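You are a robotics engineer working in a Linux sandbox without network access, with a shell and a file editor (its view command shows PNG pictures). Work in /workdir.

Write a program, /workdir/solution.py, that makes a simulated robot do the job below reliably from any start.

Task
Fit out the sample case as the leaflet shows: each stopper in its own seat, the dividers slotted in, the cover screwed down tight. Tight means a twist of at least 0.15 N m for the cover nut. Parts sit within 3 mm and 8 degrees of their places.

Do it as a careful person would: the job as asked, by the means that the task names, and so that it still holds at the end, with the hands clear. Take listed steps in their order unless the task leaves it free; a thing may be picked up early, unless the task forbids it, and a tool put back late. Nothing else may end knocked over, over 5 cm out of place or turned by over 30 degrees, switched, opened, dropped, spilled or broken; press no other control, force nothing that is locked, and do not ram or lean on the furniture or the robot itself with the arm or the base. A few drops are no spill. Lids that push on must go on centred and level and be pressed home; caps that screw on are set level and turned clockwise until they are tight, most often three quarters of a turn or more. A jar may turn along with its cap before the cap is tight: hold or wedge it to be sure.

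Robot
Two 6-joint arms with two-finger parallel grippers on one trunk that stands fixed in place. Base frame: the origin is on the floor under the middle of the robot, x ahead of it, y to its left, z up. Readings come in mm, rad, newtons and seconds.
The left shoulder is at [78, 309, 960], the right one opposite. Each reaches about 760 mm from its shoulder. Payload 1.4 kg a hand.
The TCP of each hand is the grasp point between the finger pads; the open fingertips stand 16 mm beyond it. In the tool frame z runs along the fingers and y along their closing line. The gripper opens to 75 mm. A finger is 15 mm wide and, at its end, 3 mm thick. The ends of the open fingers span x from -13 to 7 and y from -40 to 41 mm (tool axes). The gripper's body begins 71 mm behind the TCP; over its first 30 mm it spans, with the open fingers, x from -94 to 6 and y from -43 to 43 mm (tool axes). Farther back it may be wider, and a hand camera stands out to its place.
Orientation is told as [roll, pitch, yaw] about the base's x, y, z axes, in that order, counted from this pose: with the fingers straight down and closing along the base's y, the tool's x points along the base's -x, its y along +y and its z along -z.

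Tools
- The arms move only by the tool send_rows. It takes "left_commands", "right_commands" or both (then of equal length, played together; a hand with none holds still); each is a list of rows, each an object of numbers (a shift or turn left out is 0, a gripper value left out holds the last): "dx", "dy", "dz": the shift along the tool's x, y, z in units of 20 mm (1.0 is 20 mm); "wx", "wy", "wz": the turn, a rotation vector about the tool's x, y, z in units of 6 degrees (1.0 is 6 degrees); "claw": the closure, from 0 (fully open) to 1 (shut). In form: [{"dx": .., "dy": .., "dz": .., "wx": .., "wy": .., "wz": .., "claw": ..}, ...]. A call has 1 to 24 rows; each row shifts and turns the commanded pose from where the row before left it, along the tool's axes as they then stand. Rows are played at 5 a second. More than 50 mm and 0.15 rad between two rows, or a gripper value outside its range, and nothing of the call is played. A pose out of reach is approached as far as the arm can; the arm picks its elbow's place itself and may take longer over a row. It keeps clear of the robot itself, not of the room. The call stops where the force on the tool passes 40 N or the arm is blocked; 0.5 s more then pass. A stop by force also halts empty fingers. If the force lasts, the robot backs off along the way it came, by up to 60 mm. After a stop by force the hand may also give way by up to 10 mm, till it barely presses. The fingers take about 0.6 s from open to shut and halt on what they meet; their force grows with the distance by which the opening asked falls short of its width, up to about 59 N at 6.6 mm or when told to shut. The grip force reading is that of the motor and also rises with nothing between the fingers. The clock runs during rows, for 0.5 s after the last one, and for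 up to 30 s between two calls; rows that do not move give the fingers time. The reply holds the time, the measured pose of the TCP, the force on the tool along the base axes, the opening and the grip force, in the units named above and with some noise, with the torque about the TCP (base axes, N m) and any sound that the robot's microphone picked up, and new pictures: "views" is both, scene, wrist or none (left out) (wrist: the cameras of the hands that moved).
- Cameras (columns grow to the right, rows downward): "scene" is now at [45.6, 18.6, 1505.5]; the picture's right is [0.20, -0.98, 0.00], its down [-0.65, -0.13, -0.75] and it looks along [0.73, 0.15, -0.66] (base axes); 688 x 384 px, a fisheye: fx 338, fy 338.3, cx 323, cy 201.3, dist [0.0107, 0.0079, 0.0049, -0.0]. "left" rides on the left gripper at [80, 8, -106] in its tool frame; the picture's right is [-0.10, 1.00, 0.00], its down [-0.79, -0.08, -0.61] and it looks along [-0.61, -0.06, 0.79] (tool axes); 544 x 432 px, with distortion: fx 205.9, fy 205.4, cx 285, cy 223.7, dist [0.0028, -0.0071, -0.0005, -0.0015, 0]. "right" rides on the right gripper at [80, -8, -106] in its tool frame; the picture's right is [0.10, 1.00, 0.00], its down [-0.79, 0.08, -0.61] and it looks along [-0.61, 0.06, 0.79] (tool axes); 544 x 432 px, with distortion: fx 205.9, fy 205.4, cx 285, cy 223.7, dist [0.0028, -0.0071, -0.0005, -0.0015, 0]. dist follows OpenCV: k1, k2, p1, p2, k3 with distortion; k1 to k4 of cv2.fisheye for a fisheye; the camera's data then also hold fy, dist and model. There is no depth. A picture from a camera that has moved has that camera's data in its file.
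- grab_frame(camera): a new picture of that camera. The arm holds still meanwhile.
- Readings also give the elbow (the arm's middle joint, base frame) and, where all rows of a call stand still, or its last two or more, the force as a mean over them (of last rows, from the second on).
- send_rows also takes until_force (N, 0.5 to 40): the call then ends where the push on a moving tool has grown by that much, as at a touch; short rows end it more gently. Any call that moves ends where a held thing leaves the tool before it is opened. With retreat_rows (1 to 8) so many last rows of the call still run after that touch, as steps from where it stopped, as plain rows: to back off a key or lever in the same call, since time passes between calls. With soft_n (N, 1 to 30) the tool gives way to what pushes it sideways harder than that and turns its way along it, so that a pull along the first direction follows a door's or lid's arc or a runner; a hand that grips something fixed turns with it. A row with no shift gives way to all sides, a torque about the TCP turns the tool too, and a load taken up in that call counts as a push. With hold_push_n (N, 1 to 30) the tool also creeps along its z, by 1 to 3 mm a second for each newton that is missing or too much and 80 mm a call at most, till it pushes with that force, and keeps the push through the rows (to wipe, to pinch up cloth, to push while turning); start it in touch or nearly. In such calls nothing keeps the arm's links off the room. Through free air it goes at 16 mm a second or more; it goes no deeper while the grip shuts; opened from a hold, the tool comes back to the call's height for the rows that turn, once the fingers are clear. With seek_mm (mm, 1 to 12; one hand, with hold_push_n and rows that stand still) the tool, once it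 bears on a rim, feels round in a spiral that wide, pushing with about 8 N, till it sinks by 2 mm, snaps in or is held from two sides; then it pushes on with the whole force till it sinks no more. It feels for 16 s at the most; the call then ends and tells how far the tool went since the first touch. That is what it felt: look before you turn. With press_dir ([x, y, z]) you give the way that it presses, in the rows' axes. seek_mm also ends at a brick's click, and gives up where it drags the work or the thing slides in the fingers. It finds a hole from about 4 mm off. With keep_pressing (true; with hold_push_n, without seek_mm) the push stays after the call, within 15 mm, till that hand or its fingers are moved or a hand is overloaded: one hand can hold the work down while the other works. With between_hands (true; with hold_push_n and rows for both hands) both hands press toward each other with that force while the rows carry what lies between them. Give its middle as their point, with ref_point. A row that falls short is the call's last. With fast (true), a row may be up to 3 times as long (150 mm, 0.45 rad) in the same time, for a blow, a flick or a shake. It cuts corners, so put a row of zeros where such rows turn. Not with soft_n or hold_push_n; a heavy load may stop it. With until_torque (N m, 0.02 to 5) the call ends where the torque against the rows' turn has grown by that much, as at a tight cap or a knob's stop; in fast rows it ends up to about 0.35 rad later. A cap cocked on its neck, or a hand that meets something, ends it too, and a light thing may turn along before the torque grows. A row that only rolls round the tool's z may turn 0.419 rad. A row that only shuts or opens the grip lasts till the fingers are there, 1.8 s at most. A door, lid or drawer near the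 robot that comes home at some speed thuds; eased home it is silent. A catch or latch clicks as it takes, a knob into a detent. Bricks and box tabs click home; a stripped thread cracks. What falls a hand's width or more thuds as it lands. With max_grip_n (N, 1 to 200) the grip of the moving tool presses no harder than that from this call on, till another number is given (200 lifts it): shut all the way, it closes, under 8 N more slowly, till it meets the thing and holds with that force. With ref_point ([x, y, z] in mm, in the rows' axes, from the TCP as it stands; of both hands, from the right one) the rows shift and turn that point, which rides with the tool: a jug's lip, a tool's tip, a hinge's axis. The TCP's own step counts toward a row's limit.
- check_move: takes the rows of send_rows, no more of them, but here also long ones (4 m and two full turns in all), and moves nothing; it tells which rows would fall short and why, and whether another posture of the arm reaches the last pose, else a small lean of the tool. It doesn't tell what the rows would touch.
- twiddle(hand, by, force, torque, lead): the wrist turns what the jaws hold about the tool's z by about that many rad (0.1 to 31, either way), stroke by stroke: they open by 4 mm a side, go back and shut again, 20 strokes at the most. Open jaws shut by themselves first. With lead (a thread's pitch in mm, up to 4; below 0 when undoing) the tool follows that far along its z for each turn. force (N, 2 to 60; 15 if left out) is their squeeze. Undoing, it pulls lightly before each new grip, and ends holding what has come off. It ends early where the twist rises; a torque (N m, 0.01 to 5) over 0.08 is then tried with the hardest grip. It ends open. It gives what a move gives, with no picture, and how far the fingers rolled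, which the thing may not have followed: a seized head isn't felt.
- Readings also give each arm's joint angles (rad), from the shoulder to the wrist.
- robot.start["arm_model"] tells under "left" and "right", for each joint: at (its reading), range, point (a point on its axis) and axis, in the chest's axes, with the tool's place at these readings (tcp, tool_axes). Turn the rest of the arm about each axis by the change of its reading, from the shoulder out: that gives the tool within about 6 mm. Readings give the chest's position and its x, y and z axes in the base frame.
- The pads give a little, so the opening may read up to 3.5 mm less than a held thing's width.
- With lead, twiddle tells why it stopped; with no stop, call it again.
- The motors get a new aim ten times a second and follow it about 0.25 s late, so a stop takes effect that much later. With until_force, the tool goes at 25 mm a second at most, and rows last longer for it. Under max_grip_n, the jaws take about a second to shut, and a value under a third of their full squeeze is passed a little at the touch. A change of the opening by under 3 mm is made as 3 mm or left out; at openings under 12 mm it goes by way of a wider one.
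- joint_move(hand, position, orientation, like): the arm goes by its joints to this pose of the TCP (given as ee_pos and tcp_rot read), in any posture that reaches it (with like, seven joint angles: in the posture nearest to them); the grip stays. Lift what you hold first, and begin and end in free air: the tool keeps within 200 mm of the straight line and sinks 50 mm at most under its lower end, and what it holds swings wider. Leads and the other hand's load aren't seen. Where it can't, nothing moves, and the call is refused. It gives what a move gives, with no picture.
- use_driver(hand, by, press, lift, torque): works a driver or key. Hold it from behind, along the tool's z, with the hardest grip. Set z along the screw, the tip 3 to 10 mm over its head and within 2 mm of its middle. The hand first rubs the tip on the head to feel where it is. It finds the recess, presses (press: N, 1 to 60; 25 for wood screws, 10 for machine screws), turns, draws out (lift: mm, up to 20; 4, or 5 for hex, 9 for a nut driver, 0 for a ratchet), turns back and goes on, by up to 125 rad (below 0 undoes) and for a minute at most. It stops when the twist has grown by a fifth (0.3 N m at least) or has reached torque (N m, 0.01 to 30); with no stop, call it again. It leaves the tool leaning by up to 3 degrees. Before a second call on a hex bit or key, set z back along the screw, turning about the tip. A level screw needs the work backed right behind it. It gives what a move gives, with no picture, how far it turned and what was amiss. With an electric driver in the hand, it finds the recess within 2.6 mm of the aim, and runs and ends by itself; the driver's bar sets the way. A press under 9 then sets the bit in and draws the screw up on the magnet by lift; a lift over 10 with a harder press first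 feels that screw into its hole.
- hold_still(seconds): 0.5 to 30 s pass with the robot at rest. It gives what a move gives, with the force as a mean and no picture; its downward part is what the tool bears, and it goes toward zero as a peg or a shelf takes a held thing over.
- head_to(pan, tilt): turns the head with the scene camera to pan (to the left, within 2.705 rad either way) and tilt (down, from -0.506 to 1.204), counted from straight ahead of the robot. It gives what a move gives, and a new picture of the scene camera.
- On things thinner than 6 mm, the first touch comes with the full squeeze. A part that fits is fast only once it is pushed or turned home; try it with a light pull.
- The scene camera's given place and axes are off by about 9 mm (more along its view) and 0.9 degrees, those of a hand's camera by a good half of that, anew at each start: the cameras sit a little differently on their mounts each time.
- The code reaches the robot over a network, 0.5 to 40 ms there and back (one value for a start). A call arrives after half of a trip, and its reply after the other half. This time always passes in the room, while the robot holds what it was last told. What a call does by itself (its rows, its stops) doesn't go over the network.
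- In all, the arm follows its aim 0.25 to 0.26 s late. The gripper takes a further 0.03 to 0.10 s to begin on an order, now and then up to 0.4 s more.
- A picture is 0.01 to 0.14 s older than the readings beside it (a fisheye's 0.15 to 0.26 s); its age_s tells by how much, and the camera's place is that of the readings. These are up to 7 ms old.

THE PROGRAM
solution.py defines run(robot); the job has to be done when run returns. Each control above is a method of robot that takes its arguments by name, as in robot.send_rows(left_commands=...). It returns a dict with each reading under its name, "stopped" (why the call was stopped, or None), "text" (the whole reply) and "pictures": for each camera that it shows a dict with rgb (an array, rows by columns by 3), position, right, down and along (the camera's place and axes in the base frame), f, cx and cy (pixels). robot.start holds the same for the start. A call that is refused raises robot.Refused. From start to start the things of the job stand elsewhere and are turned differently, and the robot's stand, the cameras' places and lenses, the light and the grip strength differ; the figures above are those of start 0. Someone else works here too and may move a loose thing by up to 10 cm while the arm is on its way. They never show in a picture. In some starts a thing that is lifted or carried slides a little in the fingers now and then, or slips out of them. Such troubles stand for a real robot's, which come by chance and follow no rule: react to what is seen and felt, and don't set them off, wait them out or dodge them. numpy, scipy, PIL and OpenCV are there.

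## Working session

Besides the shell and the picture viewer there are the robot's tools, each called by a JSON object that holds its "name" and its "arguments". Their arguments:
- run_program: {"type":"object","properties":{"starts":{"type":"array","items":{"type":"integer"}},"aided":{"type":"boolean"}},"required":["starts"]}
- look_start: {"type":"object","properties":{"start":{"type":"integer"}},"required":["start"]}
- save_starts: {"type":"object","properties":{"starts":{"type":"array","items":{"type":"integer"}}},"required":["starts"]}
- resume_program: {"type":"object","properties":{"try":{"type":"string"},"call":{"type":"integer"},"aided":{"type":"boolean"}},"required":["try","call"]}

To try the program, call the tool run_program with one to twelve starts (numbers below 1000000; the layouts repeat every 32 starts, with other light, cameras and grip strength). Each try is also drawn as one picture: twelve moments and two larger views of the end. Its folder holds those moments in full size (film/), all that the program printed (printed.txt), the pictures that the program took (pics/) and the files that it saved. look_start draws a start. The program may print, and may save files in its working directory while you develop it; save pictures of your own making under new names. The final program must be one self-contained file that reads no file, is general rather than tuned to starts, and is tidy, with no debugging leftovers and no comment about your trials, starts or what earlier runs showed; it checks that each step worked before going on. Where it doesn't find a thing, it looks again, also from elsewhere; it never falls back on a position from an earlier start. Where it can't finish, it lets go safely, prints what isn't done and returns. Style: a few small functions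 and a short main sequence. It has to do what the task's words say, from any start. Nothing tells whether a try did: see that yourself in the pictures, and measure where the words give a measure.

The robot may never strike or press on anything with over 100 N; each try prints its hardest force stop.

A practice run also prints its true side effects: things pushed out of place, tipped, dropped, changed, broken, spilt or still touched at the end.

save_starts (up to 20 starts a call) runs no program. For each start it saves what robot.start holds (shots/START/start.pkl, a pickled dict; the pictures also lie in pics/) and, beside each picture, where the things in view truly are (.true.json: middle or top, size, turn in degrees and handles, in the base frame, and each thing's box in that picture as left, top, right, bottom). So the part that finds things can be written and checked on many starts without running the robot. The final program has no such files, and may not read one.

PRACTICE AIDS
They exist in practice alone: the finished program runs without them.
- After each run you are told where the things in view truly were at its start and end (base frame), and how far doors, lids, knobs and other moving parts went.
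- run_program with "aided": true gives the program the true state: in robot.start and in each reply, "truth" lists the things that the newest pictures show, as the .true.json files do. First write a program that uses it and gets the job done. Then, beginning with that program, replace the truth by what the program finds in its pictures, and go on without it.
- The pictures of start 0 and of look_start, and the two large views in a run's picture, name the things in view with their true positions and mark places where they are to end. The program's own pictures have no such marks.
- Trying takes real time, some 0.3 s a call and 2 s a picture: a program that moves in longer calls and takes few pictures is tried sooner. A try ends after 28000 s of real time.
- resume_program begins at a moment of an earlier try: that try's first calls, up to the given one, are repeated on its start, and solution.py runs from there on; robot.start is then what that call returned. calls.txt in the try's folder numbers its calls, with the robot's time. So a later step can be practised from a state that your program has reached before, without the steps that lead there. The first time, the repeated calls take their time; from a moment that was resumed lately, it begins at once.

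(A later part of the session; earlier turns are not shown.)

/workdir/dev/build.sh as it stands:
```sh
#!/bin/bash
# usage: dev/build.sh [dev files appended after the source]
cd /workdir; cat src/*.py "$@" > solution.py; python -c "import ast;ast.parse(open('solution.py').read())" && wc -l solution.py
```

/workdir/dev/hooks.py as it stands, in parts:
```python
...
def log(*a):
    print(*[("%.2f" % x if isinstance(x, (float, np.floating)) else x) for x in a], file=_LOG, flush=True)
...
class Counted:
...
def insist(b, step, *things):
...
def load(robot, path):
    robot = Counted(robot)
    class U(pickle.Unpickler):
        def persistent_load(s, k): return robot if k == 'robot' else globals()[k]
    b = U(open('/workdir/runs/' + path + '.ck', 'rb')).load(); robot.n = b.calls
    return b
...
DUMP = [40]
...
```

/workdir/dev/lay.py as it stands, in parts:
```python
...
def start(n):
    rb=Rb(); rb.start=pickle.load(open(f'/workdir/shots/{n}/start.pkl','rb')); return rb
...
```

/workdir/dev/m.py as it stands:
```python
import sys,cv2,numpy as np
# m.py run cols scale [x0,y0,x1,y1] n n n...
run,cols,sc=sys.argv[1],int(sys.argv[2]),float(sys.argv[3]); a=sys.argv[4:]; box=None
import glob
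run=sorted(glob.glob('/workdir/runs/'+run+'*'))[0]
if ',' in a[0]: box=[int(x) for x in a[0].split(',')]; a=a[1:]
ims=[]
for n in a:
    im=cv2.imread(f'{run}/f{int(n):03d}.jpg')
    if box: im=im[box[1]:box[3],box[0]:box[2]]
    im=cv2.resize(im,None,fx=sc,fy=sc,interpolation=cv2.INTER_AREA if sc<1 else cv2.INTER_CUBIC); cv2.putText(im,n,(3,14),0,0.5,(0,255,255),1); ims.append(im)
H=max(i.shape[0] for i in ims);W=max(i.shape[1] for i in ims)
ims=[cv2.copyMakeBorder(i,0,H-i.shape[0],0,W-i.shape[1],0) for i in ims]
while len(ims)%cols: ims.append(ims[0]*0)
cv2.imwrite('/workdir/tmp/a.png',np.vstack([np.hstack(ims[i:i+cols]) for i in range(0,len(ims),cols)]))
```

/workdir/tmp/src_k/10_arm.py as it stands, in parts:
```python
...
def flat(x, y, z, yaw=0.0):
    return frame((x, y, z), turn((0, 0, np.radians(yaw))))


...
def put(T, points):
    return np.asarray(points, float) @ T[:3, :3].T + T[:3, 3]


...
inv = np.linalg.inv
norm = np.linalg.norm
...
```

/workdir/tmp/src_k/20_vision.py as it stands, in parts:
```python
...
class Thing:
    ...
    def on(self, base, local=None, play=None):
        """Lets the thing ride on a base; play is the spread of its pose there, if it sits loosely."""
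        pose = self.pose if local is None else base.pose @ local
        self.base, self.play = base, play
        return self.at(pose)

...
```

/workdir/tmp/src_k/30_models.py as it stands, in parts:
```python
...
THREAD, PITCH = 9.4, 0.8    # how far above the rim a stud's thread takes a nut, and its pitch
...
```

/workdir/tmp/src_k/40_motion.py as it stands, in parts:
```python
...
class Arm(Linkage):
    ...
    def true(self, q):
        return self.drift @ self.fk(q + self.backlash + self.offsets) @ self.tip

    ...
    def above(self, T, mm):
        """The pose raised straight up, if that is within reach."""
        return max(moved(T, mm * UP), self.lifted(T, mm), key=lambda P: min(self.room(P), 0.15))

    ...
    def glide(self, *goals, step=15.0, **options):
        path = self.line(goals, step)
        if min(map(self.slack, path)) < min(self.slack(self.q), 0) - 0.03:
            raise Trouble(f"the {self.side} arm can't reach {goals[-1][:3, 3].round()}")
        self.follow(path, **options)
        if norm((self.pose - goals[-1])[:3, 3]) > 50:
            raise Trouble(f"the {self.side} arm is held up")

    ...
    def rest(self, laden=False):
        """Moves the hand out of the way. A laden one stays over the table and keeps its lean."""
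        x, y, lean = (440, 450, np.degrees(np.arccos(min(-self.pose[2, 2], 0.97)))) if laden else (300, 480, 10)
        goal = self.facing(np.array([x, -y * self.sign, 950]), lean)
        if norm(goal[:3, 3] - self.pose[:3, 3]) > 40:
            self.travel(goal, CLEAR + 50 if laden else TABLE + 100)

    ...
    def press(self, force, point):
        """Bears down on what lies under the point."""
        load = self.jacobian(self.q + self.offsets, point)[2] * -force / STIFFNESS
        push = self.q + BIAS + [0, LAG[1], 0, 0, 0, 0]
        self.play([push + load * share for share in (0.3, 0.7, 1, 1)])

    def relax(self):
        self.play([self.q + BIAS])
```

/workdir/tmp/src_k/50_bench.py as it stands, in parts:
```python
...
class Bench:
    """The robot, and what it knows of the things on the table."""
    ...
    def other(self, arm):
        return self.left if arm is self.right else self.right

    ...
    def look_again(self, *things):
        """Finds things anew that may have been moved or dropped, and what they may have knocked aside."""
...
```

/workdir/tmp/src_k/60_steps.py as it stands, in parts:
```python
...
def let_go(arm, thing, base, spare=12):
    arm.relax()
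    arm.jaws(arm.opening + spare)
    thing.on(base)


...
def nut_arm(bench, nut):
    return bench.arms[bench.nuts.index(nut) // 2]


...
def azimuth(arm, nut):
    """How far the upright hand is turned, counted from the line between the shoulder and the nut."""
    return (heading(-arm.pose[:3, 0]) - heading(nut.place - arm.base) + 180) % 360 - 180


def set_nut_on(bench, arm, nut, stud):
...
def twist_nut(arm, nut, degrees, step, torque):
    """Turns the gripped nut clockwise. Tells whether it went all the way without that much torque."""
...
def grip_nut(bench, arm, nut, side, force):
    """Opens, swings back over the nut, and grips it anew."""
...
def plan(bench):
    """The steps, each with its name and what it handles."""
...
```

{"name": "run_program", "arguments": {"starts": [29,11,57,39], "aided": true}}

```text
start 29: the program ran to its end; ended at 1309 s after 953 calls; force stops 0; side effects: show nut is still touched; picture: runs/060_start29/film.png
truly, at the start (base frame, mm): sample case middle [587.0, -11.0, 770.0], turned -90.0 degrees; long wine cork middle [459.0, -409.0, 760.0], turned -84.0 degrees; natural wine cork middle [444.0, -257.0, 760.0], turned -84.0 degrees; fat sparkling cork middle [464.0, -460.0, 763.0], turned -84.0 degrees; dark granule cork middle [449.0, -307.0, 759.0], turned -84.0 degrees; short wine cork middle [454.0, -358.0, 759.0], turned -84.0 degrees; plastic-top stopper middle [526.0, -351.0, 764.0], turned -84.0 degrees; wood-top stopper middle [536.0, -453.0, 765.0], turned -84.0 degrees; jar bung middle [516.0, -250.0, 760.0], turned -84.0 degrees; metal-top stopper middle [521.0, -300.0, 764.0], turned -84.0 degrees; tapered flask cork middle [531.0, -402.0, 764.0], turned -84.0 degrees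; long divider middle [750.0, -16.0, 766.0], turned -85.0 degrees; short divider middle [644.0, -293.0, 766.0], turned -90.0 degrees; short divider middle [680.0, -293.0, 766.0], turned -90.0 degrees; short divider middle [716.0, -293.0, 766.0], turned -90.0 degrees; short divider middle [752.0, -293.0, 766.0], turned -90.0 degrees
truly, at the end (base frame, mm): sample case middle [439.0, -5.0, 770.0], turned -88.0 degrees; long wine cork middle [459.0, -409.0, 760.0], turned -84.0 degrees; natural wine cork middle [444.0, -257.0, 760.0], turned -84.0 degrees; fat sparkling cork middle [464.0, -460.0, 763.0], turned -84.0 degrees; dark granule cork middle [449.0, -307.0, 759.0], turned -84.0 degrees; short wine cork middle [454.0, -358.0, 759.0], turned -84.0 degrees; plastic-top stopper middle [526.0, -351.0, 764.0], turned -84.0 degrees; wood-top stopper middle [536.0, -453.0, 765.0], turned -84.0 degrees; jar bung middle [516.0, -250.0, 760.0], turned -84.0 degrees; metal-top stopper middle [521.0, -300.0, 764.0], turned -84.0 degrees; tapered flask cork middle [531.0, -402.0, 764.0], turned -84.0 degrees; long divider middle [750.0, -16.0, 766.0], turned -85.0 degrees; short divider middle [644.0, -293.0, 766.0], turned -90.0 degrees; short divider middle [680.0, -293.0, 766.0], turned -90.0 degrees; short divider middle [716.0, -293.0, 766.0], turned -90.0 degrees; short divider middle [752.0, -293.0, 766.0], turned -90.0 degrees
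Trouble: the right arm was stopped: stopped in row 5 (right hand): the held thing left the tool; the commanded pose is now the measured one.
The cover nut has fallen out of the fingers.
Trouble: the nut isn't level on its stud.
Trouble: the cover nut isn't where it was.
Trouble: the nut isn't level on its stud.
Trouble: the nut isn't level on its stud.
CRASH

start 11: the program ran to its end; ended at 1419 s after 1008 calls; force stops 0; side effects: none; picture: runs/060_start11/film.png
truly, at the start (base frame, mm): sample case middle [597.0, -14.0, 770.0], turned -92.0 degrees; long wine cork middle [463.0, -380.0, 760.0], turned -94.0 degrees; natural wine cork middle [473.0, -227.0, 760.0], turned -94.0 degrees; fat sparkling cork middle [460.0, -431.0, 763.0], turned -94.0 degrees; dark granule cork middle [470.0, -278.0, 759.0], turned -94.0 degrees; short wine cork middle [467.0, -329.0, 759.0], turned -94.0 degrees; plastic-top stopper middle [539.0, -333.0, 764.0], turned -94.0 degrees; wood-top stopper middle [532.0, -435.0, 765.0], turned -94.0 degrees; jar bung middle [545.0, -232.0, 760.0], turned -94.0 degrees; metal-top stopper middle [542.0, -283.0, 764.0], turned -94.0 degrees; tapered flask cork middle [535.0, -384.0, 764.0], turned -94.0 degrees; long divider middle [740.0, 32.0, 766.0], turned -88.0 degrees; short divider middle [638.0, -309.0, 766.0], turned -116.0 degrees; short divider middle [670.0, -325.0, 766.0], turned -116.0 degrees; short divider middle [702.0, -341.0, 766.0], turned -116.0 degrees; short divider middle [735.0, -356.0, 766.0], turned -116.0 degrees
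truly, at the end (base frame, mm): sample case middle [434.0, 4.0, 770.0], turned -90.0 degrees; long wine cork middle [463.0, -380.0, 760.0], turned -94.0 degrees; natural wine cork middle [473.0, -227.0, 760.0], turned -94.0 degrees; fat sparkling cork middle [460.0, -431.0, 763.0], turned -94.0 degrees; dark granule cork middle [470.0, -278.0, 759.0], turned -94.0 degrees; short wine cork middle [467.0, -329.0, 759.0], turned -94.0 degrees; plastic-top stopper middle [539.0, -333.0, 764.0], turned -94.0 degrees; wood-top stopper middle [532.0, -435.0, 765.0], turned -94.0 degrees; jar bung middle [545.0, -232.0, 760.0], turned -94.0 degrees; metal-top stopper middle [542.0, -283.0, 764.0], turned -94.0 degrees; tapered flask cork middle [535.0, -384.0, 764.0], turned -94.0 degrees; long divider middle [740.0, 32.0, 766.0], turned -88.0 degrees; short divider middle [638.0, -309.0, 766.0], turned -116.0 degrees; short divider middle [670.0, -325.0, 766.0], turned -116.0 degrees; short divider middle [702.0, -341.0, 766.0], turned -116.0 degrees; short divider middle [735.0, -356.0, 766.0], turned -116.0 degrees
Trouble: the left arm was stopped: stopped in row 14 (left hand): the held thing left the tool; the commanded pose is now the measured one.
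The cover nut has fallen out of the fingers.
Trouble: the right arm was stopped: stopped in row 5 (right hand): the held thing left the tool; the commanded pose is now the measured one.
The cover nut has fallen out of the fingers.
Trouble: the left arm was stopped: stopped in row 10 (left hand): the held thing left the tool; the commanded pose is now the measured one.
The cover nut has fallen out of the fingers.
Trouble: the nut isn't level on its stud.
Trouble: the right arm was stopped: stopped in row 4 (right hand): the held thing left the tool; the commanded pose is now the measured one.
The cover nut has fallen out of the fingers.
CRASH

start 57: the program ran to its end; ended at 1086 s after 810 calls; force stops 0; side effects: none; picture: runs/060_start57/film.png
truly, at the start (base frame, mm): sample case middle [594.0, -5.0, 770.0], turned -84.0 degrees; long wine cork middle [446.0, -413.0, 760.0], turned -98.0 degrees; natural wine cork middle [466.0, -262.0, 760.0], turned -98.0 degrees; fat sparkling cork middle [439.0, -464.0, 763.0], turned -98.0 degrees; dark granule cork middle [460.0, -312.0, 759.0], turned -98.0 degrees; short wine cork middle [453.0, -363.0, 759.0], turned -98.0 degrees; plastic-top stopper middle [524.0, -372.0, 764.0], turned -98.0 degrees; wood-top stopper middle [511.0, -473.0, 765.0], turned -98.0 degrees; jar bung middle [538.0, -271.0, 760.0], turned -98.0 degrees; metal-top stopper middle [531.0, -322.0, 764.0], turned -98.0 degrees; tapered flask cork middle [517.0, -423.0, 764.0], turned -98.0 degrees; long divider middle [748.0, 0.0, 766.0], turned -94.0 degrees; short divider middle [657.0, -272.0, 766.0], turned -80.0 degrees; short divider middle [693.0, -266.0, 766.0], turned -80.0 degrees; short divider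 middle [728.0, -260.0, 766.0], turned -80.0 degrees; short divider middle [764.0, -254.0, 766.0], turned -80.0 degrees
truly, at the end (base frame, mm): sample case middle [422.0, 7.0, 770.0], turned -91.0 degrees; long wine cork middle [446.0, -413.0, 760.0], turned -98.0 degrees; natural wine cork middle [466.0, -262.0, 760.0], turned -98.0 degrees; fat sparkling cork middle [439.0, -464.0, 763.0], turned -98.0 degrees; dark granule cork middle [460.0, -312.0, 759.0], turned -98.0 degrees; short wine cork middle [453.0, -363.0, 759.0], turned -98.0 degrees; plastic-top stopper middle [524.0, -372.0, 764.0], turned -98.0 degrees; wood-top stopper middle [511.0, -473.0, 765.0], turned -98.0 degrees; jar bung middle [538.0, -271.0, 760.0], turned -98.0 degrees; metal-top stopper middle [531.0, -322.0, 764.0], turned -98.0 degrees; tapered flask cork middle [517.0, -423.0, 764.0], turned -98.0 degrees; long divider middle [748.0, 0.0, 766.0], turned -94.0 degrees; short divider middle [657.0, -272.0, 766.0], turned -80.0 degrees; short divider middle [693.0, -266.0, 766.0], turned -80.0 degrees; short divider middle [728.0, -260.0, 766.0], turned -80.0 degrees; short divider middle [764.0, -254.0, 766.0], turned -80.0 degrees
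Trouble: the right arm was stopped: stopped in row 8 (right hand): the held thing left the tool; the commanded pose is now the measured one.
The cover nut has fallen out of the fingers.

start 39: the program ran to its end; ended at 1230 s after 946 calls; force stops 0; side effects: show nut is still touched; picture: runs/060_start39/film.png
truly, at the start (base frame, mm): sample case middle [566.0, 14.0, 770.0], turned -93.0 degrees; long wine cork middle [477.0, -414.0, 760.0], turned -99.0 degrees; natural wine cork middle [501.0, -263.0, 760.0], turned -99.0 degrees; fat sparkling cork middle [470.0, -465.0, 763.0], turned -99.0 degrees; dark granule cork middle [493.0, -313.0, 759.0], turned -99.0 degrees; short wine cork middle [485.0, -364.0, 759.0], turned -99.0 degrees; plastic-top stopper middle [556.0, -375.0, 764.0], turned -99.0 degrees; wood-top stopper middle [541.0, -476.0, 765.0], turned -99.0 degrees; jar bung middle [572.0, -274.0, 760.0], turned -99.0 degrees; metal-top stopper middle [564.0, -324.0, 764.0], turned -99.0 degrees; tapered flask cork middle [549.0, -425.0, 764.0], turned -99.0 degrees; long divider middle [723.0, 39.0, 766.0], turned -96.0 degrees; short divider middle [709.0, -335.0, 766.0], turned -72.0 degrees; short divider middle [743.0, -324.0, 766.0], turned -72.0 degrees; short divider middle [778.0, -313.0, 766.0], turned -72.0 degrees; short divider middle [812.0, -301.0, 766.0], turned -72.0 degrees
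truly, at the end (base frame, mm): sample case middle [442.0, 26.0, 774.0], turned -88.0 degrees; long wine cork middle [477.0, -414.0, 760.0], turned -99.0 degrees; natural wine cork middle [501.0, -263.0, 760.0], turned -99.0 degrees; fat sparkling cork middle [470.0, -465.0, 763.0], turned -99.0 degrees; dark granule cork middle [493.0, -313.0, 759.0], turned -99.0 degrees; short wine cork middle [485.0, -364.0, 759.0], turned -99.0 degrees; plastic-top stopper middle [556.0, -375.0, 764.0], turned -99.0 degrees; wood-top stopper middle [541.0, -476.0, 765.0], turned -99.0 degrees; jar bung middle [572.0, -274.0, 760.0], turned -99.0 degrees; metal-top stopper middle [564.0, -324.0, 764.0], turned -99.0 degrees; tapered flask cork middle [549.0, -425.0, 764.0], turned -99.0 degrees; long divider middle [723.0, 39.0, 766.0], turned -96.0 degrees; short divider middle [709.0, -335.0, 766.0], turned -72.0 degrees; short divider middle [743.0, -324.0, 766.0], turned -72.0 degrees; short divider middle [778.0, -313.0, 766.0], turned -72.0 degrees; short divider middle [812.0, -301.0, 766.0], turned -72.0 degrees
Trouble: the cover nut isn't where it was.
Trouble: the nut isn't level on its stud.
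Trouble: the fingers didn't get the nut.
Trouble: the cover nut isn't where it was.
Trouble: the cover nut isn't where it was.
Trouble: the cover nut isn't where it was.
Trouble: the fingers didn't get the nut.
Trouble: the nut isn't level on its stud.
Trouble: the nut isn't level on its stud.
Trouble: the left arm was stopped: stopped in row 16 (left hand): the held thing left the tool; the commanded pose is now the measured one.
CRASH
```

```bash
cd /workdir; cat > dev/lg6.sh <<'E'
#!/bin/bash
grep -E "^ W |TROUBLE|cocked|STEP start|entered|stick|CRASH|Error" runs/$1/log.txt | sed -n '/STEP/,$p' | cut -c1-60 | sed 's/TROUBLE the/T/; s/  */ /g; s/\. / /g; s/\.\]/]/g; s/\[ /[/g; s/ call.*//; s/ W //; s/STEP start_nut cover nut/S/; s/ entered/e/; s/ stick.*//; s/\.0 / /g' | awk 'NF{printf "%s%s", ($1=="S"||$1=="e" ? "\n" : "|"), $0}'; echo
E
chmod +x dev/lg6.sh; for s in 29 11 57 39; do echo "== $s"; dev/lg6.sh 060_start$s; done
```

```text
== 29

S 309.20|T right arm was stopped: stopped in row 5 (right h
e -3.38|set none [-0.7 0.2 10.5]|turned none [2.4 2.3 10.9]|open none [2.5 2.5 10.8]|T nut isn't level on its stud 405.90
e -5.31|set none [0.3 0.6 8.9]|turned none [-0.9 -0.6 8.1]|open none [-0.9 -0.6 8.4]|regrip none 
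S 664.50|T cover nut isn't where it was 675.10
e -4.05|set none [0.6 -0.4 10.7]|turned none [-1.6 -0.7 9.9]|open none [-1.7 -0.7 9.7]|regrip none 
S 792.40
e -3.78|set none [1.3 0.5 8.3]|turned none [0 -1 7.1]|open none [-0.2 -0.6 6.9]|regrip none 
S 891.30
e -2.63|set none [1.3 -0.8 10.2]|turned none [0.7 -0.7 9.2]|open none [0.6 -0.7 9.1]|regrip none 
S 991.80
e -4.33|set none [0.3 1 9.4]|turned none [-0.1 0.5 9.7]|open none [0 0.5 9.4]|T nut isn't level on its stud 1061.80
e -3.67|set none [-1.1 -0.6 10.6]|turned none [-2.4 2.4 9.5]|open none [-2.4 2.3 9.4]|T nut isn't level on its stud 1200.90
e -3.70|set none [0.5 -2.1 11.6]|turned none [-1.3 -0.6 10.1]|open none [-0.4 -1.8 10.5]|regrip none 
S 1288.50|CRASH ^^^^^^| if time.time() - _T0 > CAP[0]: raise RuntimeError('time |RuntimeError: time cap
== 11

S 421.60|T right arm was stopped: stopped in row 5 (right h
e -3.42|set none [-0.2 0.4 10.6]|turned none [-0.7 0 7.6]|open none [-0.3 0.1 7.2]|regrip none 
S 581.60
e -3.87|set none [-0.5 -0.2 10.3]|turned none [-0.8 0.2 9.8]|open none [-0.4 -0.1 9.8]|regrip none 
S 690.80
e -6.60|set none [-0.2 -1.1 8.3]|turned none [-1.5 0.3 7 ]|open none [-1.5 -0.2 6.8]|regrip none 
S 802.40|T left arm was stopped: stopped in row 10 (left ha
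e -4.11|set none [-0.9 -0.3 10 ]|turned none [-0.3 -0.4 9.3]|open none [0.1 -1.4 9.4]|regrip none 
S 1007.50
e -3.29|set none [-1.4 -0.3 11.4]|turned none [-3.4 1.8 11 ]|open none [-3.1 1.9 10.9]|T nut isn't level on its stud 1063.70|T right arm was stopped: stopped in row 4 (right h|CRASH ^^^^^^^| if time.time() - _T0 > CAP[0]: raise RuntimeError('time |RuntimeError: time cap
== 57

S 386.40
e -2.92|set none [-0.5 0.4 10.8]|turned none [-0.8 -0.1 9.4]|open none [-0.8 -0.4 9.4]|regrip none 
S 489.70
e -4.01|set none [0.4 0 10 ]|turned none [-0.7 -0.3 9.4]|open none [-0.4 -0.6 9.4]|regrip none 
S 596.00
e -2.73|set none [-0.8 0.5 10.3]|turned none [0.8 -0.5 4.9]|open none [0.5 -0.3 4.9]|regrip none 
S 702.90
e -1.64|set none [0.6 -1.3 9.4]|turned none [1.9 0 9.1]|open none [2 -0.4 9.1]|regrip none 
S 829.80
e -3.56|set none [-0.2 -0.5 10.6]|turned none [-1 0 9.5]|open none [-0.7 -0 9.3]|regrip none 
S 896.90
e -2.79|set none [0.1 0.5 11.2]|turned none [0 0.3 11.3]|open none [0.4 -0.1 11.3]|regrip none 
S 956.00
e -2.34|set none [0.6 -0 9.4]|turned none [0.2 0.4 7.6]|open none [0.2 -0.1 7.5]|regrip none 
S 1023.00
e -2.78|set none [-0.8 0.7 11.6]|turned none [1.7 0.2 11 ]|open none [1.9 0.2 11 ]|regrip none 
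== 39

S 365.40
e -4.03|set none [0.8 0.2 10.5]|turned none [-0.2 -0.3 9.3]|open none [-0.2 -0.3 9.2]|regrip none 
S 461.30
e -2.30|set none [-1 -0 11.6]|turned none [-1 0.5 9 ]|open none [-1.3 0.5 8.4]|regrip none 
S 573.30
e -2.97|set none [-1.2 -1.1 11.3]|turned none [1.2 4.5 10.7]|open none [1.4 4.7 10.6]|T nut isn't level on its stud 617.70
e -2.14|set none [-0.9 -0.7 11.7]|turned none [2 3 11.7]|open none [2.1 3 11.6]|T fingers didn't get the nut 760.90|T cover nut isn't where it was 779.00|T cover nut isn't where it was 798.60|T cover nut isn't where it was 816.60
e -6.03|set none [4.4 1.2 10.1]|turned none [-5.6 -4.3 5.5]|open none [-5.8 -3.9 5.6]|T fingers didn't get the nut 929.80
e -3.25|set none [-1.1 -0.8 7.1]|turned none [-2.2 6.9 6.2]|open none [-2.4 7.2 6.2]|T nut isn't level on its stud 1002.20
e -6.61|set none [-2.2 -0.5 4.5]|turned none [-3.8 4.3 2.3]|open none [-3.7 4.6 2.3]|T nut isn't level on its stud 1073.50
S 1073.50
e -3.39|set none [-0.4 -0.8 11.9]|turned none [-1.2 2.7 9.1]|open none [-0.5 2.4 9 ]|regrip none |T left arm was stopped: stopped in row 16 (left ha|CRASH se| if time.time() - _T0 > CAP[0]: raise RuntimeError('time |RuntimeError: time cap
```

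```bash
cd /workdir; grep -vE "nudge|poise|^      m " runs/060_start39/log.txt | awk '/STEP start_nut cover nut 573/{p=1} p{print}' | head -150 | cut -c1-70 | sed 's/  */ /g; s/ fit / /; s/cover nut/nut/' | tr '\n' '|' | cut -c1-6000
```

```text
STEP start_nut nut 573.30 call 410 real 662| [163] nut 0.88 n=34| [164] nut 0.92 n=38| [165] nut 0.92 n=40| shut [-3.02 -0.24 -2.14]| gripped 24.10 [-5.05 -0.43 -4.34]| [166] nut 0.71 n=30| [167] nut 0.78 n=30| [168] case 0.72 n=170| [169] case 0.71 n=170| [170] nut 0.79 n=27| [171] case 0.69 n=168| [172] case 0.70 n=167| [173] nut 0.88 n=24| [174] case 0.72 n=167| [175] case 0.71 n=167| entered -2.97| seated [-0.12 -1.61 1.36]| [176] nut 0.86 n=28| level 0.86 0.43 [-1.29 -1.12 11.47]| stick [28.04 27.49]| W set none [-1.2 -1.1 11.3]| t103:0.05| W turned none [ 1.2 4.5 10.7]| W open none [ 1.4 4.7 10.6]| [177] nut 0.10 n=39| [178] nut 0.30 n=43|TROUBLE the nut isn't level on its stud 617.70| spot case [0.37 0.29 0.28]| [179] case 0.81 n=140| again case [431.93 2.05 740. ] 1.07| hints [ 0.15 524.74 -151.57] [ -0.05 415.27 -244.2 ] [ -0.09 35| [180] case 0.63 n=418| [181] case 0.62 n=419| [182] case 0.72 n=63| [183] case 0.67 n=144| [184] case 0.73 n=209| [185] nut 0.45 n=68| [186] nut 0.54 n=66| [187] nut 0.53 n=65| [188] nut 0.53 n=57| [189] nut 0.61 n=79| [190] nut 0.56 n=79| [191] nut 0.45 n=77| [192] nut 0.39 n=79| [193] nut 0.53 n=74| [194] nut 0.97 n=80| [195] nut 0.67 n=77| [196] nut 0.53 n=80| [197] nut 0.94 n=80| [198] nut 0.93 n=82| gain 0.14 0.97 [ 491.47 -146.14 794.85] [-0.01 0.59 0.81]| [199] nut 0.94 n=31| [200] nut 0.94 n=30| [201] nut 0.87 n=19| again nut [ 491.47 -146.14 794.17] 0.50|straighten right [-0. 0.03 -1. ] 25.30 36.06| bare 56.00 [ 430. -534. 740.]| [202] nut 0.71 n=28| [203] nut 0.82 n=28| [204] nut 0.75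 n=30| gripped 24.80 [-0.09 -0.23 -0.01]| [205] nut 0.75 n=24| pulled 18.80 0.00| down [ 0.62 -0. -0.79] 0.66 102.00| hints [ 0.35 423.69 -530.49] [ -0.13 415.27 -244.2 ] [ -0.38 41| [206] tray 0.59 n=911| [207] tray 0.61 n=911| [208] tray 0.95 n=238| [209] tray 0.89 n=353| [210] tray 0.79 n=310| [211] nut 0.91 n=73| [212] nut 0.88 n=74| [213] nut 0.46 n=56| [214] nut 0.53 n=56| [215] nut 0.91 n=73| [216] nut 0.91 n=73| gain 0.26 0.91 [ 427.39 -535.59 742.39] [-0.03 0.04 1. ]| [217] nut 0.85 n=24| [218] nut 0.93 n=24| [219] nut 0.93 n=24| again nut [ 427.39 -535.59 740.32] 0.04| [220] nut 0.91 n=34| [221] nut 0.95 n=39| [222] nut 0.90 n=40| gripped 24.10 [-0.33 -0.84 0.11]| [223] nut 0.93 n=28| pulled 19.21 0.00| [224] case 0.73 n=171| [225] case 0.73 n=171| [226] nut 0.93 n=27| [227] case 0.75 n=166| [228] nut 0.80 n=25| [229] case 0.73 n=166| [230] case 0.76 n=166| [231] nut 0.84 n=23| [232] case 0.74 n=169| entered -2.14| seated [-0.93 0.62 1.76]| [233] nut 0.83 n=25| level 0.82 0.08 [-0.92 -0.63 11.85]| stick [32.49 23.74]| W set none [-0.9 -0.7 11.7]| t101:-0.02| W turned none [ 2. 3. 11.7]| W open none [ 2.1 3. 11.6]| [234] nut 0.05 n=40| [235] nut 0.75 n=42|TROUBLE the fingers didn't get the nut 760.90| spot case [0.37 0.29 0.27]| [236] case 0.72 n=151| [237] case 0.70 n=151| [238] case 0.32 n=150| [239] case 0.69 n=151| [240] case 0.37 n=151| [241] case 0.73 n=151| again case [431.65 2.67 740. ] 0.86| again nut [ 489.01 -154.49 795.57] 0.86| [242] stud 0.22 n=33| [243] stud 0.45 n=32| spot stud [ 0.29 -0.35 -0.36]| [244] stud 0.00 n=0| [245] stud 0.00 n=0| [246] stud 0.01 n=25| [247] stud 0.03 n=23| [248] stud 0.00 n=0| [249] stud 0.00 n=0| [250] nut 0.49 n=32| [251] nut 0.57 n=33| [252] stud 0.52 n=38| [253] stud 0.52 n=38| spot stud [ 0.29 -0.37 -0.37]| [254] stud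 0.00 n=0| [255] stud 0.00 n=0| [256] stud 0.07 n=31| [257] stud 0.10 n=9| [258] stud 0.05 n=30| [259] stud 0.28 n=9| [260] nut 0.50 n=38| [261] nut 0.50 n=38|TROUBLE the nut isn't where it was 779.00| spot case [0.37 0.29 0.27]| [262] case 0.82 n=152| again case [431.88 2.65 740. ] 0.92| again nut [ 490.1 -145.77 795.57] 0.92| [263] stud 0.52 n=34| [264] stud 0.56 n=33| [265] nut 0.61 n=33| [266] nut 0.50 n=33| [267] stud 0.51 n=38|
```

```bash
cd /workdir; sed -n 1,240p src/50_bench.py
```

```text
# ---------------------------------------------------------------- knowing where things are

FAIR, GOOD, FINE = 0.42, 0.55, 0.74                 # how well an outline matches
SWAY = spread((0, 0, 1.5), (0.3, 0.3, 0))           # how far a calibrated hand may be off in height and tilt
STEADY = np.zeros(6)
IN_CLIPS = spread((0.1, 2, 0), (0, 2, 0))           # how a divider sits in its rack


class Bench:
    """The robot, and what it knows of the things on the table."""

    def __init__(self, robot):
        self.robot, self.left, self.right = robot, Arm(robot, "left"), Arm(robot, "right")
        self.arms = self.left, self.right
        self.table, self.tray, self.cover = make_table(), make_tray(), make_cover()
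        self.long_rack = make_rack("long rack", (18, 70), 60, (0,))
        self.short_rack = make_rack("short rack", (72, 55), 45, RACK_PLACES)
        self.stoppers = [t.on(self.tray, t.home) for t in make_stoppers()]
        self.case = make_case(self.stoppers)
        self.long_divider = make_long_divider().on(self.long_rack, flat(0, 0, BOARD), IN_CLIPS)
        self.short_dividers = [make_short_divider().on(self.short_rack, flat(x, 0, BOARD), IN_CLIPS) for x in RACK_PLACES]
        self.studs = [make_stud().on(self.case, flat(x, y, WALL)) for x, y in STUDS]
        self.nuts = [make_nut() for _ in STUDS]
        self.small_things, self.dividers = self.stoppers + self.nuts, [self.long_divider, *self.short_dividers]
        self.parts, self.racks = [*self.small_things, *self.dividers, self.cover], (self.long_rack, self.short_rack)
        self.things, self.sights, self.scene_pose = [], [], None

    def group(self, thing):
        return [t for t in self.things if t.rides(thing)]

    def in_view(self, arm):
        return self.things + [self.left.hand, self.right.hand] if arm else self.things

    def plays(self, base):
        return {t: t.play for t in self.group(base) if t.play is not None}

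    def other(self, arm):
        return self.left if arm is self.right else self.right

    def nearest(self, place):
        return min((arm for arm in self.arms if not self.held(arm)), key=lambda arm: norm(place[:2] - arm.base[:2]))

    def held(self, arm):
        return next((t for t in self.things if t.base is arm.hand), None)

    def holder(self, thing):
        return next((arm for arm in self.arms if thing.base is arm.hand), None)

    def scene(self):
        for arm in self.arms:
            arm.rest(bool(self.held(arm)))
        return View(self.robot.grab_frame(camera="scene")["pictures"]["scene"], self.scene_pose)

    def align(self, view, arm, loose, wanted=None, sway=SWAY, starts=(None,), widths=(1, 3), good=GOOD, enough=FINE):
        """Fits the loose things to the picture, from several starts and ever more widely until it matches well.
        Keeps the best fit and tells its match, if that is good enough."""
        things = self.in_view(arm)
        wanted = wanted or [t for t in self.things if any(map(t.rides, loose))]
        state = lambda: (view.pose, [(t.local, t.seen, t.match) for t in things])

        def restore(camera, rest):
            view.pose = camera
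            for thing, own in zip(things, rest):
                thing.local, thing.seen, thing.match = own

        before = state()
        best, kept = good, None
        for start, width in product(starts, widths):
            restore(*before)
            if start is not None:
                next(iter(loose)).at(start)
            match = fit(view, things, {t: s * width for t, s in loose.items()}, wanted, arm and arm.hand, sway)
            show(view, things, wanted, match)  # DEV
            if match > best:
                best, kept = match, state()
            if match > max(enough, good):
                break
        if best < 0.62: restore(*before); dump(self, view, arm, loose, wanted, sway)  # DEV
        restore(*kept or before)
        if arm:
            arm.drift = arm.pose @ inv(arm.true(arm.q)) @ arm.drift
        return best if kept else 0

    def search(self, view, arm, thing, centre, half, yaws, z=TABLE, sway=SWAY, good=GOOD):
        """Looks for a thing in an area of a picture."""
        found = [best for best, *_ in spot(view, self.in_view(arm), thing, centre, half, turns(yaws), z, count=3)]
        log("  spot", thing.name, np.array([gain for gain, _ in found]))  # DEV
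        return self.align(view, arm, {thing: thing.doubt(4)}, sway=sway, starts=[pose for _, pose in found], good=good)

    def close_view(self, place):
        """Pictures of a place from three sides, by the nearest free hand."""
        arm, views = self.nearest(place), []
        self.other(arm).rest()
        arm.jaws(75)
        for roll in (-85, 0, 85):
            pose = arm.raised(arm.over(np.array([place[0], min(place[1], LEFTMOST - 130), CLEAR]), 4, roll) @ frame((30, 0, 0)), 0)
            if arm.room(pose) > 0:
                arm.travel(pose)
                views.append(arm.view())
        return Views(views or [self.scene()])

    def find(self, thing, centre, half, yaws, scene):
        """Looks for a thing on the table: from the head, and if need be from a hand."""
        if not (self.search(scene, None, thing, centre, half, yaws, sway=STEADY, good=FAIR if thing is self.case else 0.5)
                or self.search(self.close_view(np.array(centre)), None, thing, centre, half, yaws, sway=STEADY)):
            raise Trouble(f"the {thing.name} isn't to be seen")

    def clearance(self, thing):
        """How high a thing is above what lies under its middle. A large one may lean, and counts from the table."""
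        drops = [body.hit(put(inv(t.pose), thing.centre), -t.pose[2:3, :3])[0]
                 for t in (self.case, self.tray, self.cover) for body in t.bodies if body.trust and thing in self.small_things]
        return put(thing.pose, thing.corners)[:, 2].min() - max(thing.centre[2] - min(drops, default=np.inf), TABLE)

    def pick_out(self, view, thing, place):
        """The best match for a part near a place, however it lies, and its pose."""
        near = lambda t: np.all(np.abs(put(inv(t.pose), place)[:2]) < t.corners[:, :2].max(0) + thing.corners.max() + 40)
        bases = list(filter(near, (self.case, self.tray, *self.racks)))
        landmarks = bases or [min(self.case, self.tray, key=lambda t: norm(t.place - place))]
        for base in landmarks:
            self.align(view, None, {base: base.doubt(3)} | self.plays(base), sway=STEADY, good=FAIR)
        for part in view.parts:
            self.align(part, None, {}, self.group(landmarks[0]), spread(2, 0.4), enough=0.65)
        others, best = [t.centre for t in self.parts if t is not thing], (0, None)
        loose, least = {thing: spread(4, 9 - 9 * thing.spin)}, GOOD if thing in self.small_things else FAIR
        found = [options for z in (0, 10, 24, 46)[:1 + 3 * len(bases)]
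                 for options in spot(view, self.things, thing, place, 80, stances(thing), TABLE + z, count=3)]
        for options in sorted(found, key=lambda options: -options[0][0])[:6]:
            starts = [T for rank, (gain, T) in enumerate(options) if gain > -0.1 and (rank < 4 or abs(T[2, :3] @ thing.spin) > 0.5)]
            if seen := self.align(view, None, loose, sway=STEADY, starts=starts, widths=[1], good=0.25, enough=1):
                propped = any(t.gap(put(thing.pose, thing.corners) + 7 * UP) < 4 for t in self.things[1:] if t is not thing)
                if thing.round and propped and FAIR < seen < 0.8:
                    starts = [frame(thing.centre, turn(0.6 * T[:3, 0])) @ moved(thing.pose, -thing.centre) for T in turns(range(0, 360, 60))]
                    seen = self.align(view, None, loose, sway=STEADY, starts=starts, widths=[1], good=seen + 0.07, enough=1) or seen
                seen = self.align(view, None, loose, sway=STEADY, widths=(0.4, 0.8), good=seen) or seen
            log("  gain", options[0][0], seen, thing.place, thing.pose[:3, :3] @ thing.axis) if seen > least else None  # DEV
            if seen > max(best[0], least) and thing.seen > 25 and self.clearance(thing) > -6 and norm(others - thing.centre, axis=1).min() > 12:
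                best = seen, thing.pose
            if best[0] > 0.8:
                break
        return best

    def tell_edge(self, view, plate):
        """Tells from its notches which way round a divider lies."""
        def contrast(part, pose):
            points = put(pose, plate.notches + np.outer((-6, 0, 6), (0, 1, 0))[:, None])
            before, notch, behind = part.sample(part.tones, part.pixels(points))
            return np.minimum(norm(notch - before, axis=1), norm(notch - behind, axis=1)) @ part.shows(points[1])

        plate.at(max(plate.pose, plate.pose @ frame(2 * plate.middle, DOWN), key=lambda T: sum(contrast(part, T) for part in view.parts)))

    def tell_side(self, view, nut):
        """Tells from the height of its dark hole which side of a nut is up."""
        over = frame(2 * nut.bodies[-1].middle, DOWN)
        pose, heights = nut.pose if nut.pose[2, 2] > 0 else nut.pose @ over, []
        bore = np.arange(5, 20, 0.25)[:, None, None] * UP + [2 * T[:3, 0] for T in turns(range(0, 360, 45))]
        for part in view.parts:
            self.align(part, None, {nut.at(pose): spread(3, 0)}, sway=STEADY)
            heights.append(bore[part.sample(part.tones, part.pixels(put(nut.pose, bore)))[..., 0].mean(1).argmin(), 0, 2])
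        nut.at(pose @ over if np.median(heights) > 11.6 else pose)

    def find_part(self, thing, scene):
        """Looks closely for a part: wherever the head sees its like, and where it was. Gives the pictures."""
        last, best = thing.on(None).place.copy(), (0, None, None)
        hints = [top for top, *_ in spot(scene, self.things, thing, (590, 0), (240, 590), stances(thing), TABLE + 4, count=4)]
        hints = sorted(((gain - norm(T[:3, 3] - last) / 2000, *put(T, thing.middle)) for gain, T in hints), reverse=True)
        log("  hints", *np.array(hints)[:, :3])  # DEV
        thing.astray = True
        for place in np.insert(np.array(hints)[:, 1:], int(hints[0][0] > 0.1), last, 0):
            view = self.close_view(place)
            best = max(best, (*self.pick_out(view, thing, place), view), key=lambda sight: sight[0])
            if best[0] > 0.65:
                break
        seen, pose, view = best
        thing.at(pose if seen else flat(*last))
        if not seen:
            raise Trouble(f"the {thing.name} isn't to be seen")
        if thing in self.dividers:
            self.tell_edge(view, thing)
        if thing in self.nuts and abs(pose[2, 2]) > 0.7:
            self.tell_side(view, thing)
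        if self.clearance(thing) < 3:
            thing.at(moved(thing.pose, -self.clearance(thing) * UP))
        return view

    def look_again(self, *things):
        """Finds things anew that may have been moved or dropped, and what they may have knocked aside."""
        scene = self.scene()
        for thing in things:
            if thing in self.small_things and thing.base not in self.studs or thing in self.parts and not thing.base:
                view = self.find_part(thing, scene)
                near = lambda t: 0 < norm(t.place - thing.place) < thing.corners.max() + 50 and t.base not in self.studs
                for neighbour in filter(near, self.nuts if self.cover.base else self.small_things):
                    if not self.align(view, None, {neighbour: neighbour.doubt(2)}, sway=STEADY, widths=[1], good=FAIR):
                        with suppress(Trouble):
                            self.find_part(neighbour, scene)
            elif not thing.base:
                with suppress(Trouble):     # what has fallen may hide it; it is looked at again before it is used
                    self.find(thing, thing.place, 130, thing.yaw + np.arange(-45, 46, 5), scene)
            log("  again", thing.name, thing.place, thing.yaw)  # DEV

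    def observe_held(self, arm, thing, view=None):
        """Corrects a thing's place in the fingers, where it can slide and tip between the pads."""
        across = np.abs(thing.local[1, :3])
        slip = spread(1.2 - across, 0.3 + across * min(60 / np.abs(thing.corners).max(), 2))
        slip[5] *= not thing.round
        return self.align(view or arm.view(), arm, {thing: slip}, sway=STEADY, widths=(1, 3, 8), good=FAIR)

    def observe_across(self, helper, plate):
        """Corrects the place of the held cover, or a divider's within its own plane, as the other hand sees it against the case."""
        view, slip = helper.view(), spread(1.5, 0.5) if plate is self.cover else spread((0, 1.5, 1.5), (1.2, 0, 0))
        self.align(view, helper, {}, self.group(self.case), spread(2, 0.4), good=FAIR)
        return self.align(view, helper, {plate: slip}, sway=STEADY, good=FAIR)

    def observe(self, arm, thing, mm=2.0, view=None):
        """Corrects a thing's place, as this arm sees it now, along with what it rides on. Tells by how much."""
        view, before, whole = view or arm.view(), thing.pose, thing.base or thing
        if thing.astray:        # it has been seen from three sides, while this picture may show little of it
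            widths = (1, 3) if thing in self.dividers else [1]
            if not (self.align(view, arm, {thing: thing.doubt(mm)}, sway=STEADY, widths=widths) and thing.seen > 15):
                thing.at(before)
            return norm(thing.place - before[:3, 3])
        seen = self.align(view, arm, {whole: whole.doubt(mm)}, good=0.2)
        if seen < GOOD and whole not in self.small_things:
            around = whole.place, 40, whole.yaw + np.arange(-12, 13, 4)
            seen = self.search(view, arm, whole, *around, good=seen + 0.05) or seen
        if plays := self.plays(whole):
            seen = self.align(view, arm, {whole: whole.doubt(1.5)} | plays, good=FAIR) or seen
        elif seen and thing is not whole:
            seen = self.align(view, arm, {thing: thing.doubt(1)}, sway=STEADY)
        if seen < (GOOD if thing in self.small_things else FAIR):
            raise Trouble(f"the {thing.name} isn't where it was")
        return norm(thing.place - before[:3, 3])

    def gap(self, T, opening, beside):
        """How near the hand in that pose comes to the things beside one."""
        points = put(T, hand_points(round(opening)))
        return min(t.gap(points) for t in self.things if not (t.rides(beside) or self.holder(t)))
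```

```bash
cd /workdir; grep -E "TROUBLE|fit cover nut|entered| level" runs/060_start39/log.txt | awk '/798.6/{p=1} p{print}' | head -70 | cut -c1-70 | sed 's/  */ /g; s/ fit / /; s/cover nut/nut/' | tr '\n' '|' | cut -c1-2400;  python dev/m.py 060_start39 4 1.1 380,300,720,560 166 176 177 233 235 250 260 265
```

```text
TROUBLE the nut isn't where it was 798.60| [286] nut 0.46 n=34| [287] nut 0.50 n=34|TROUBLE the nut isn't where it was 816.60| [297] nut 0.58 n=35| [298] nut 0.47 n=34| [300] nut 0.82 n=37| [302] nut 0.79 n=38| [303] nut 0.79 n=31| [306] nut 0.82 n=27| [309] nut 0.73 n=27| [310] nut 0.82 n=26| [313] nut 0.80 n=28| [316] nut 0.87 n=24| entered -6.03| [319] nut 0.88 n=28| level 0.87 1.27 [ 4.3 1.27 10.08]| [320] nut 0.46 n=35| [321] nut 0.56 n=36|TROUBLE the fingers didn't get the nut 929.80| [334] nut 0.28 n=35| [335] nut 0.65 n=34| [338] nut 0.64 n=33| [339] nut 0.63 n=32| [342] nut 0.61 n=37| [343] nut 0.61 n=37| [345] nut 0.77 n=39| [346] nut 0.76 n=29| [348] nut 0.85 n=29| [351] nut 0.74 n=23| [354] nut 0.77 n=26| [357] nut 0.73 n=27| [358] nut 0.81 n=28| entered -3.25| [361] nut 0.76 n=30| level 0.77 0.69 [-1.07 -0.74 6.87]| [362] nut 0.28 n=41| [363] nut 0.52 n=42|TROUBLE the nut isn't level on its stud 1002.20| [370] nut 0.46 n=61| [371] nut 0.65 n=57| [372] nut 0.58 n=56| [373] nut 0.43 n=59| [374] nut 0.93 n=89| [375] nut 0.88 n=90| [376] nut 0.92 n=89| [377] nut 0.93 n=89| [378] nut 0.90 n=28| [379] nut 0.89 n=32| [380] nut 0.90 n=29| [381] nut 0.88 n=34| [382] nut 0.85 n=38| [383] nut 0.90 n=39| [384] nut 0.91 n=30| [386] nut 0.84 n=25| [388] nut 0.92 n=23| entered -6.61| [391] nut 0.93 n=28| level 0.90 0.36 [-2.19 -0.54 4.55]| [392] nut 0.39 n=40| [393] nut 0.50 n=40|TROUBLE the nut isn't level on its stud 1073.50| [394] nut 0.86 n=35| [395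] nut 0.82 n=40| [396] nut 0.80 n=41| [397] nut 0.87 n=32| [399] nut 0.82 n=28| [401] nut 0.78 n=28| [403] nut 0.83 n=26| [405] nut 0.80 n=26|
```

View /workdir/tmp/a.png

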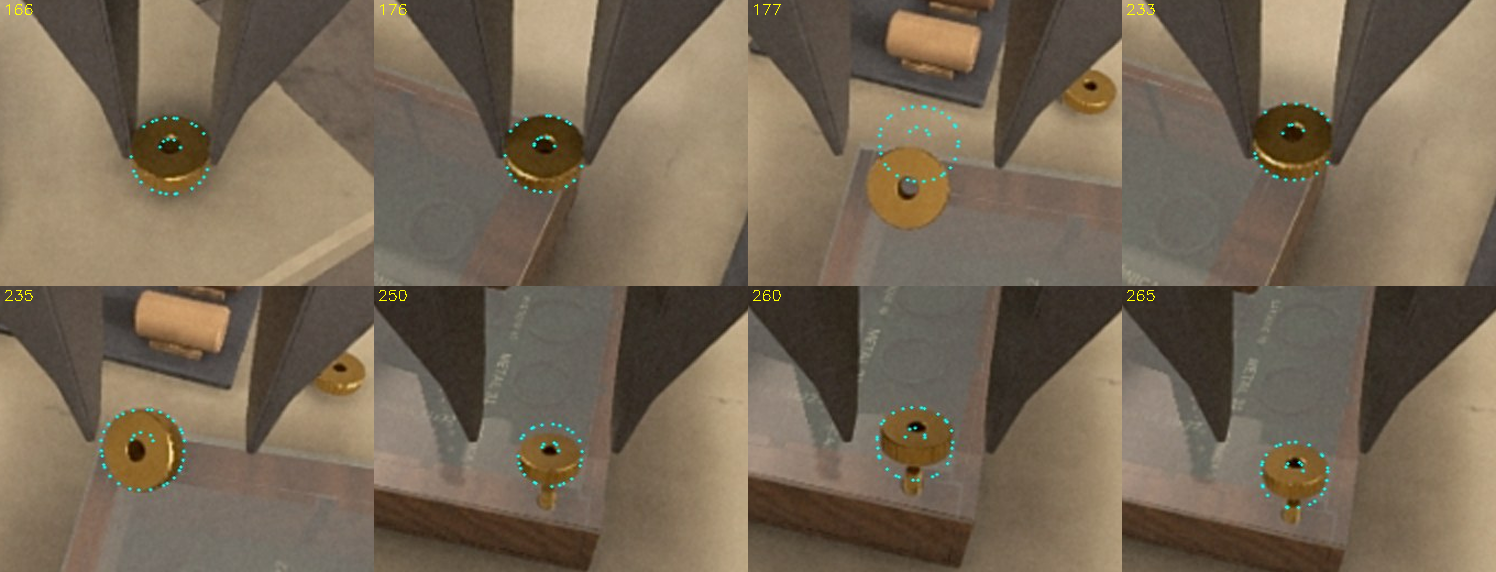

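```bash
cd /workdir; python - <<'E'
import json,glob
for f in glob.glob('shots/0/pics/*.true.json'):
    t=json.load(open(f)); t=t if isinstance(t,list) else t.get('things',t)
    print(f,[x['name'] for x in t][-9:]); print([x for x in t if 'nut' in x['name']][:1])
E
cat dev/x_cock.py | head -40; grep -h " true" runs/059_start29/log.txt | head -3
```

```text
shots/0/pics/000_scene.true.json ['wood-top stopper', 'jar bung', 'metal-top stopper', 'tapered flask cork', 'long divider', 'short divider', 'short divider', 'short divider', 'short divider']
[]
shots/0/pics/000_right.true.json ['wood-top stopper', 'jar bung', 'metal-top stopper', 'tapered flask cork', 'long divider', 'short divider', 'short divider', 'short divider', 'short divider']
[]
shots/0/pics/000_left.true.json ['wood-top stopper', 'jar bung', 'metal-top stopper', 'tapered flask cork', 'long divider', 'short divider', 'short divider', 'short divider', 'short divider']
[]

class Enough(Exception): pass
_twist = twist_nut; STROKES = [0, 2]
def twist_nut(*a):
    STROKES[0] += 1
    if STROKES[0] >= STROKES[1]: raise Enough
    return _twist(*a)
def few_strokes(bench, nut):
    arm, stud = nut_arm(bench, nut), bench.studs[bench.nuts.index(nut)]
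    log(" pose", put(inv(stud.pose), nut.place), askew(nut, nut.pose), nut.astray); STROKES[0] = 0
    with suppress(Enough): return screw_nut(bench, nut)
    let_go(arm, nut, stud, 22)
    arm.glide(arm.above(arm.pose, 30))
    arm.rest()
    T = [x["centre"] for x in bench.robot.grab_frame(camera="scene")["truth"] if x["name"] == nut.name]
    log(" TRUEZ", min(T or [UP], key=lambda c: norm(c - nut.place))[2])
_enter = enter; SPOIL = [None]
def enter(bench, arm, thing, seat, *a, **k):
    _enter(bench, arm, thing, seat, *a, **k)
    if SPOIL[0] and thing in bench.nuts:
        how, SPOIL[0] = SPOIL[0], None
        at = arm.pose; x, y = at[:3, 0], at[:3, 1]; p = thing.place
        arm.glide(moved(at, 12 * UP), step=4)
        if how[0] == 'off':
            arm.poise(moved(at, how[1] * x + 4 * UP), TIPS, 0.6, 6)
            log(" spoil", arm.lower(moved(at, how[1] * x + 4 * UP), TIPS, 6))
            arm.glide(moved(at, -2 * UP), step=5); log(" spoil", put(inv(at), arm.pose[:3, 3]))
        else:
            goal = frame(np.r_[bench.studs[bench.nuts.index(thing)].place[:2], p[2] + 3], turn(y * np.radians(how[1]))) @ frame(-p) @ at
            arm.glide(moved(goal, 10 * UP), step=8); arm.poise(goal, put(thing.local, [(0, 0, 0)]), 0.5, 6)
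            log(" spoil", arm.lower(goal, put(thing.local, [(0, 0, 0)]), 4))
            stud = bench.studs[bench.nuts.index(thing)]; arm.press(3, thing.place)
            let_go(arm, thing, stud, 22); thing.local = flat(0, 0, THREAD); snap(bench, arm, [thing])
            arm.glide(moved(at, 20 * UP), step=8)
            raise Trouble("planted")
def push_log(bench):
    arm = bench.left; g = arm.glide
    def glide(*goals, **k):
        g(*goals, **k); log("  tips", put(arm.pose, (0, 0, 16)), "goal", put(goals[-1], (0, 0, 16)), arm.reply["left_contact_force"], arm.reply["t"])
    arm.glide = glide
 true [ 591. -107.  746.] tilt 0
 true [ 480. -128.  796.] tilt 0
 true [ 498. -155.  801.] tilt 49
```

```bash
cd /workdir; python - <<'E'
import pickle
s=pickle.load(open('shots/0/start.pkl','rb')); print([k for k in s if 'head' in k], [s[k] for k in s if 'head' in k])
E
cat > dev/x_start.py <<'E'

def trouble(b): pass
TURNED = [False]
_scene = Bench.scene
def scene(self):
    if TURNED[0]:
        pan, tilt = re.findall(r"head pan, tilt: \[(.*), (.*)\]", self.robot.start["text"])[0]
        self.robot.head_to(pan=float(pan), tilt=float(tilt)); self.robot.hold_still(seconds=0.5); TURNED[0] = False
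    return _scene(self)
Bench.scene = scene
def where(b, arm, nut, stud, tag, grip=None):
    if not TURNED[0]: b.robot.head_to(pan=1.45, tilt=1.2); TURNED[0] = True
    T = b.robot.grab_frame(camera="scene").get("truth") or []
    n = [x for x in T if x["name"] == nut.name]
    est = put(inv(stud.pose), (arm.pose @ grip)[:3, 3]).round(1) if grip is not None else ""
    if n:
        x = min(n, key=lambda x: norm(np.array(x["centre"]) - stud.place))
        log(" W", tag, "%d,%d,%d/%d" % (x["centre"][0] % 100, x["centre"][1] % 100, x["centre"][2] - 800, x["tilt"]), est)
    else: log(" W", tag, len(T), est)
GRIP = [None]; ARGS = [None]
_enter = enter
def enter(bench, arm, thing, *a, **k):
    _enter(bench, arm, thing, *a, **k); GRIP[0] = thing.local.copy(); ARGS[0] = a
def start_nut(bench, nut):
    arm, stud = nut_arm(bench, nut), bench.studs[bench.nuts.index(nut)]
    bench.other(arm).rest()
    if nut.base is stud: nut.on(None); bench.look_again(nut)
    set_nut_on(bench, arm, nut, stud)
    nut.on(arm.hand, GRIP[0]); log(" W in", GRIP[0][:3, 3].round(1))
    for k in range(3):
        if k: enter(bench, arm, nut, *ARGS[0])
        where(bench, arm, nut, stud, "", GRIP[0])
        arm.press(4, nut.place)
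        where(bench, arm, nut, stud, "P", GRIP[0])
        arm.relax()
    nut.on(stud, flat(0, 0, THREAD))
    twist_nut(arm, nut, azimuth(arm, nut) + 102, 7.9, 0.06)
    where(bench, arm, nut, stud, "turned", GRIP[0])
    grip_nut(bench, arm, nut, 102, 15)
    let_go(arm, nut, stud, 22)
    arm.glide(arm.above(arm.pose, 30))
    where(bench, arm, nut, stud, "free")
def main(robot):
    robot = Counted(robot); b = Bench(robot); CAP[0] = 1500; DUMP[0] = 0
    for name, step, *things in plan(b)[:6]: insist(b, step, *things)
    if insist(b, put_cover, b.cover):
        for k in (3, 2, 1, 0): insist(b, start_nut, b.nuts[k])
    log("END", robot.t, "real", int(time.time() - _T0))
E
dev/build.sh dev/hooks.py dev/x_start.py; python -c "
import pickle,re
s=pickle.load(open('/workdir/shots/0/start.pkl','rb')); print(re.findall(r'head pan, tilt: \[(.*), (.*)\]', s['text']))"
```

```text
['head pan, tilt'] [[0.201, 0.726]]
2292 solution.py
[('0.201', '0.726')]
```

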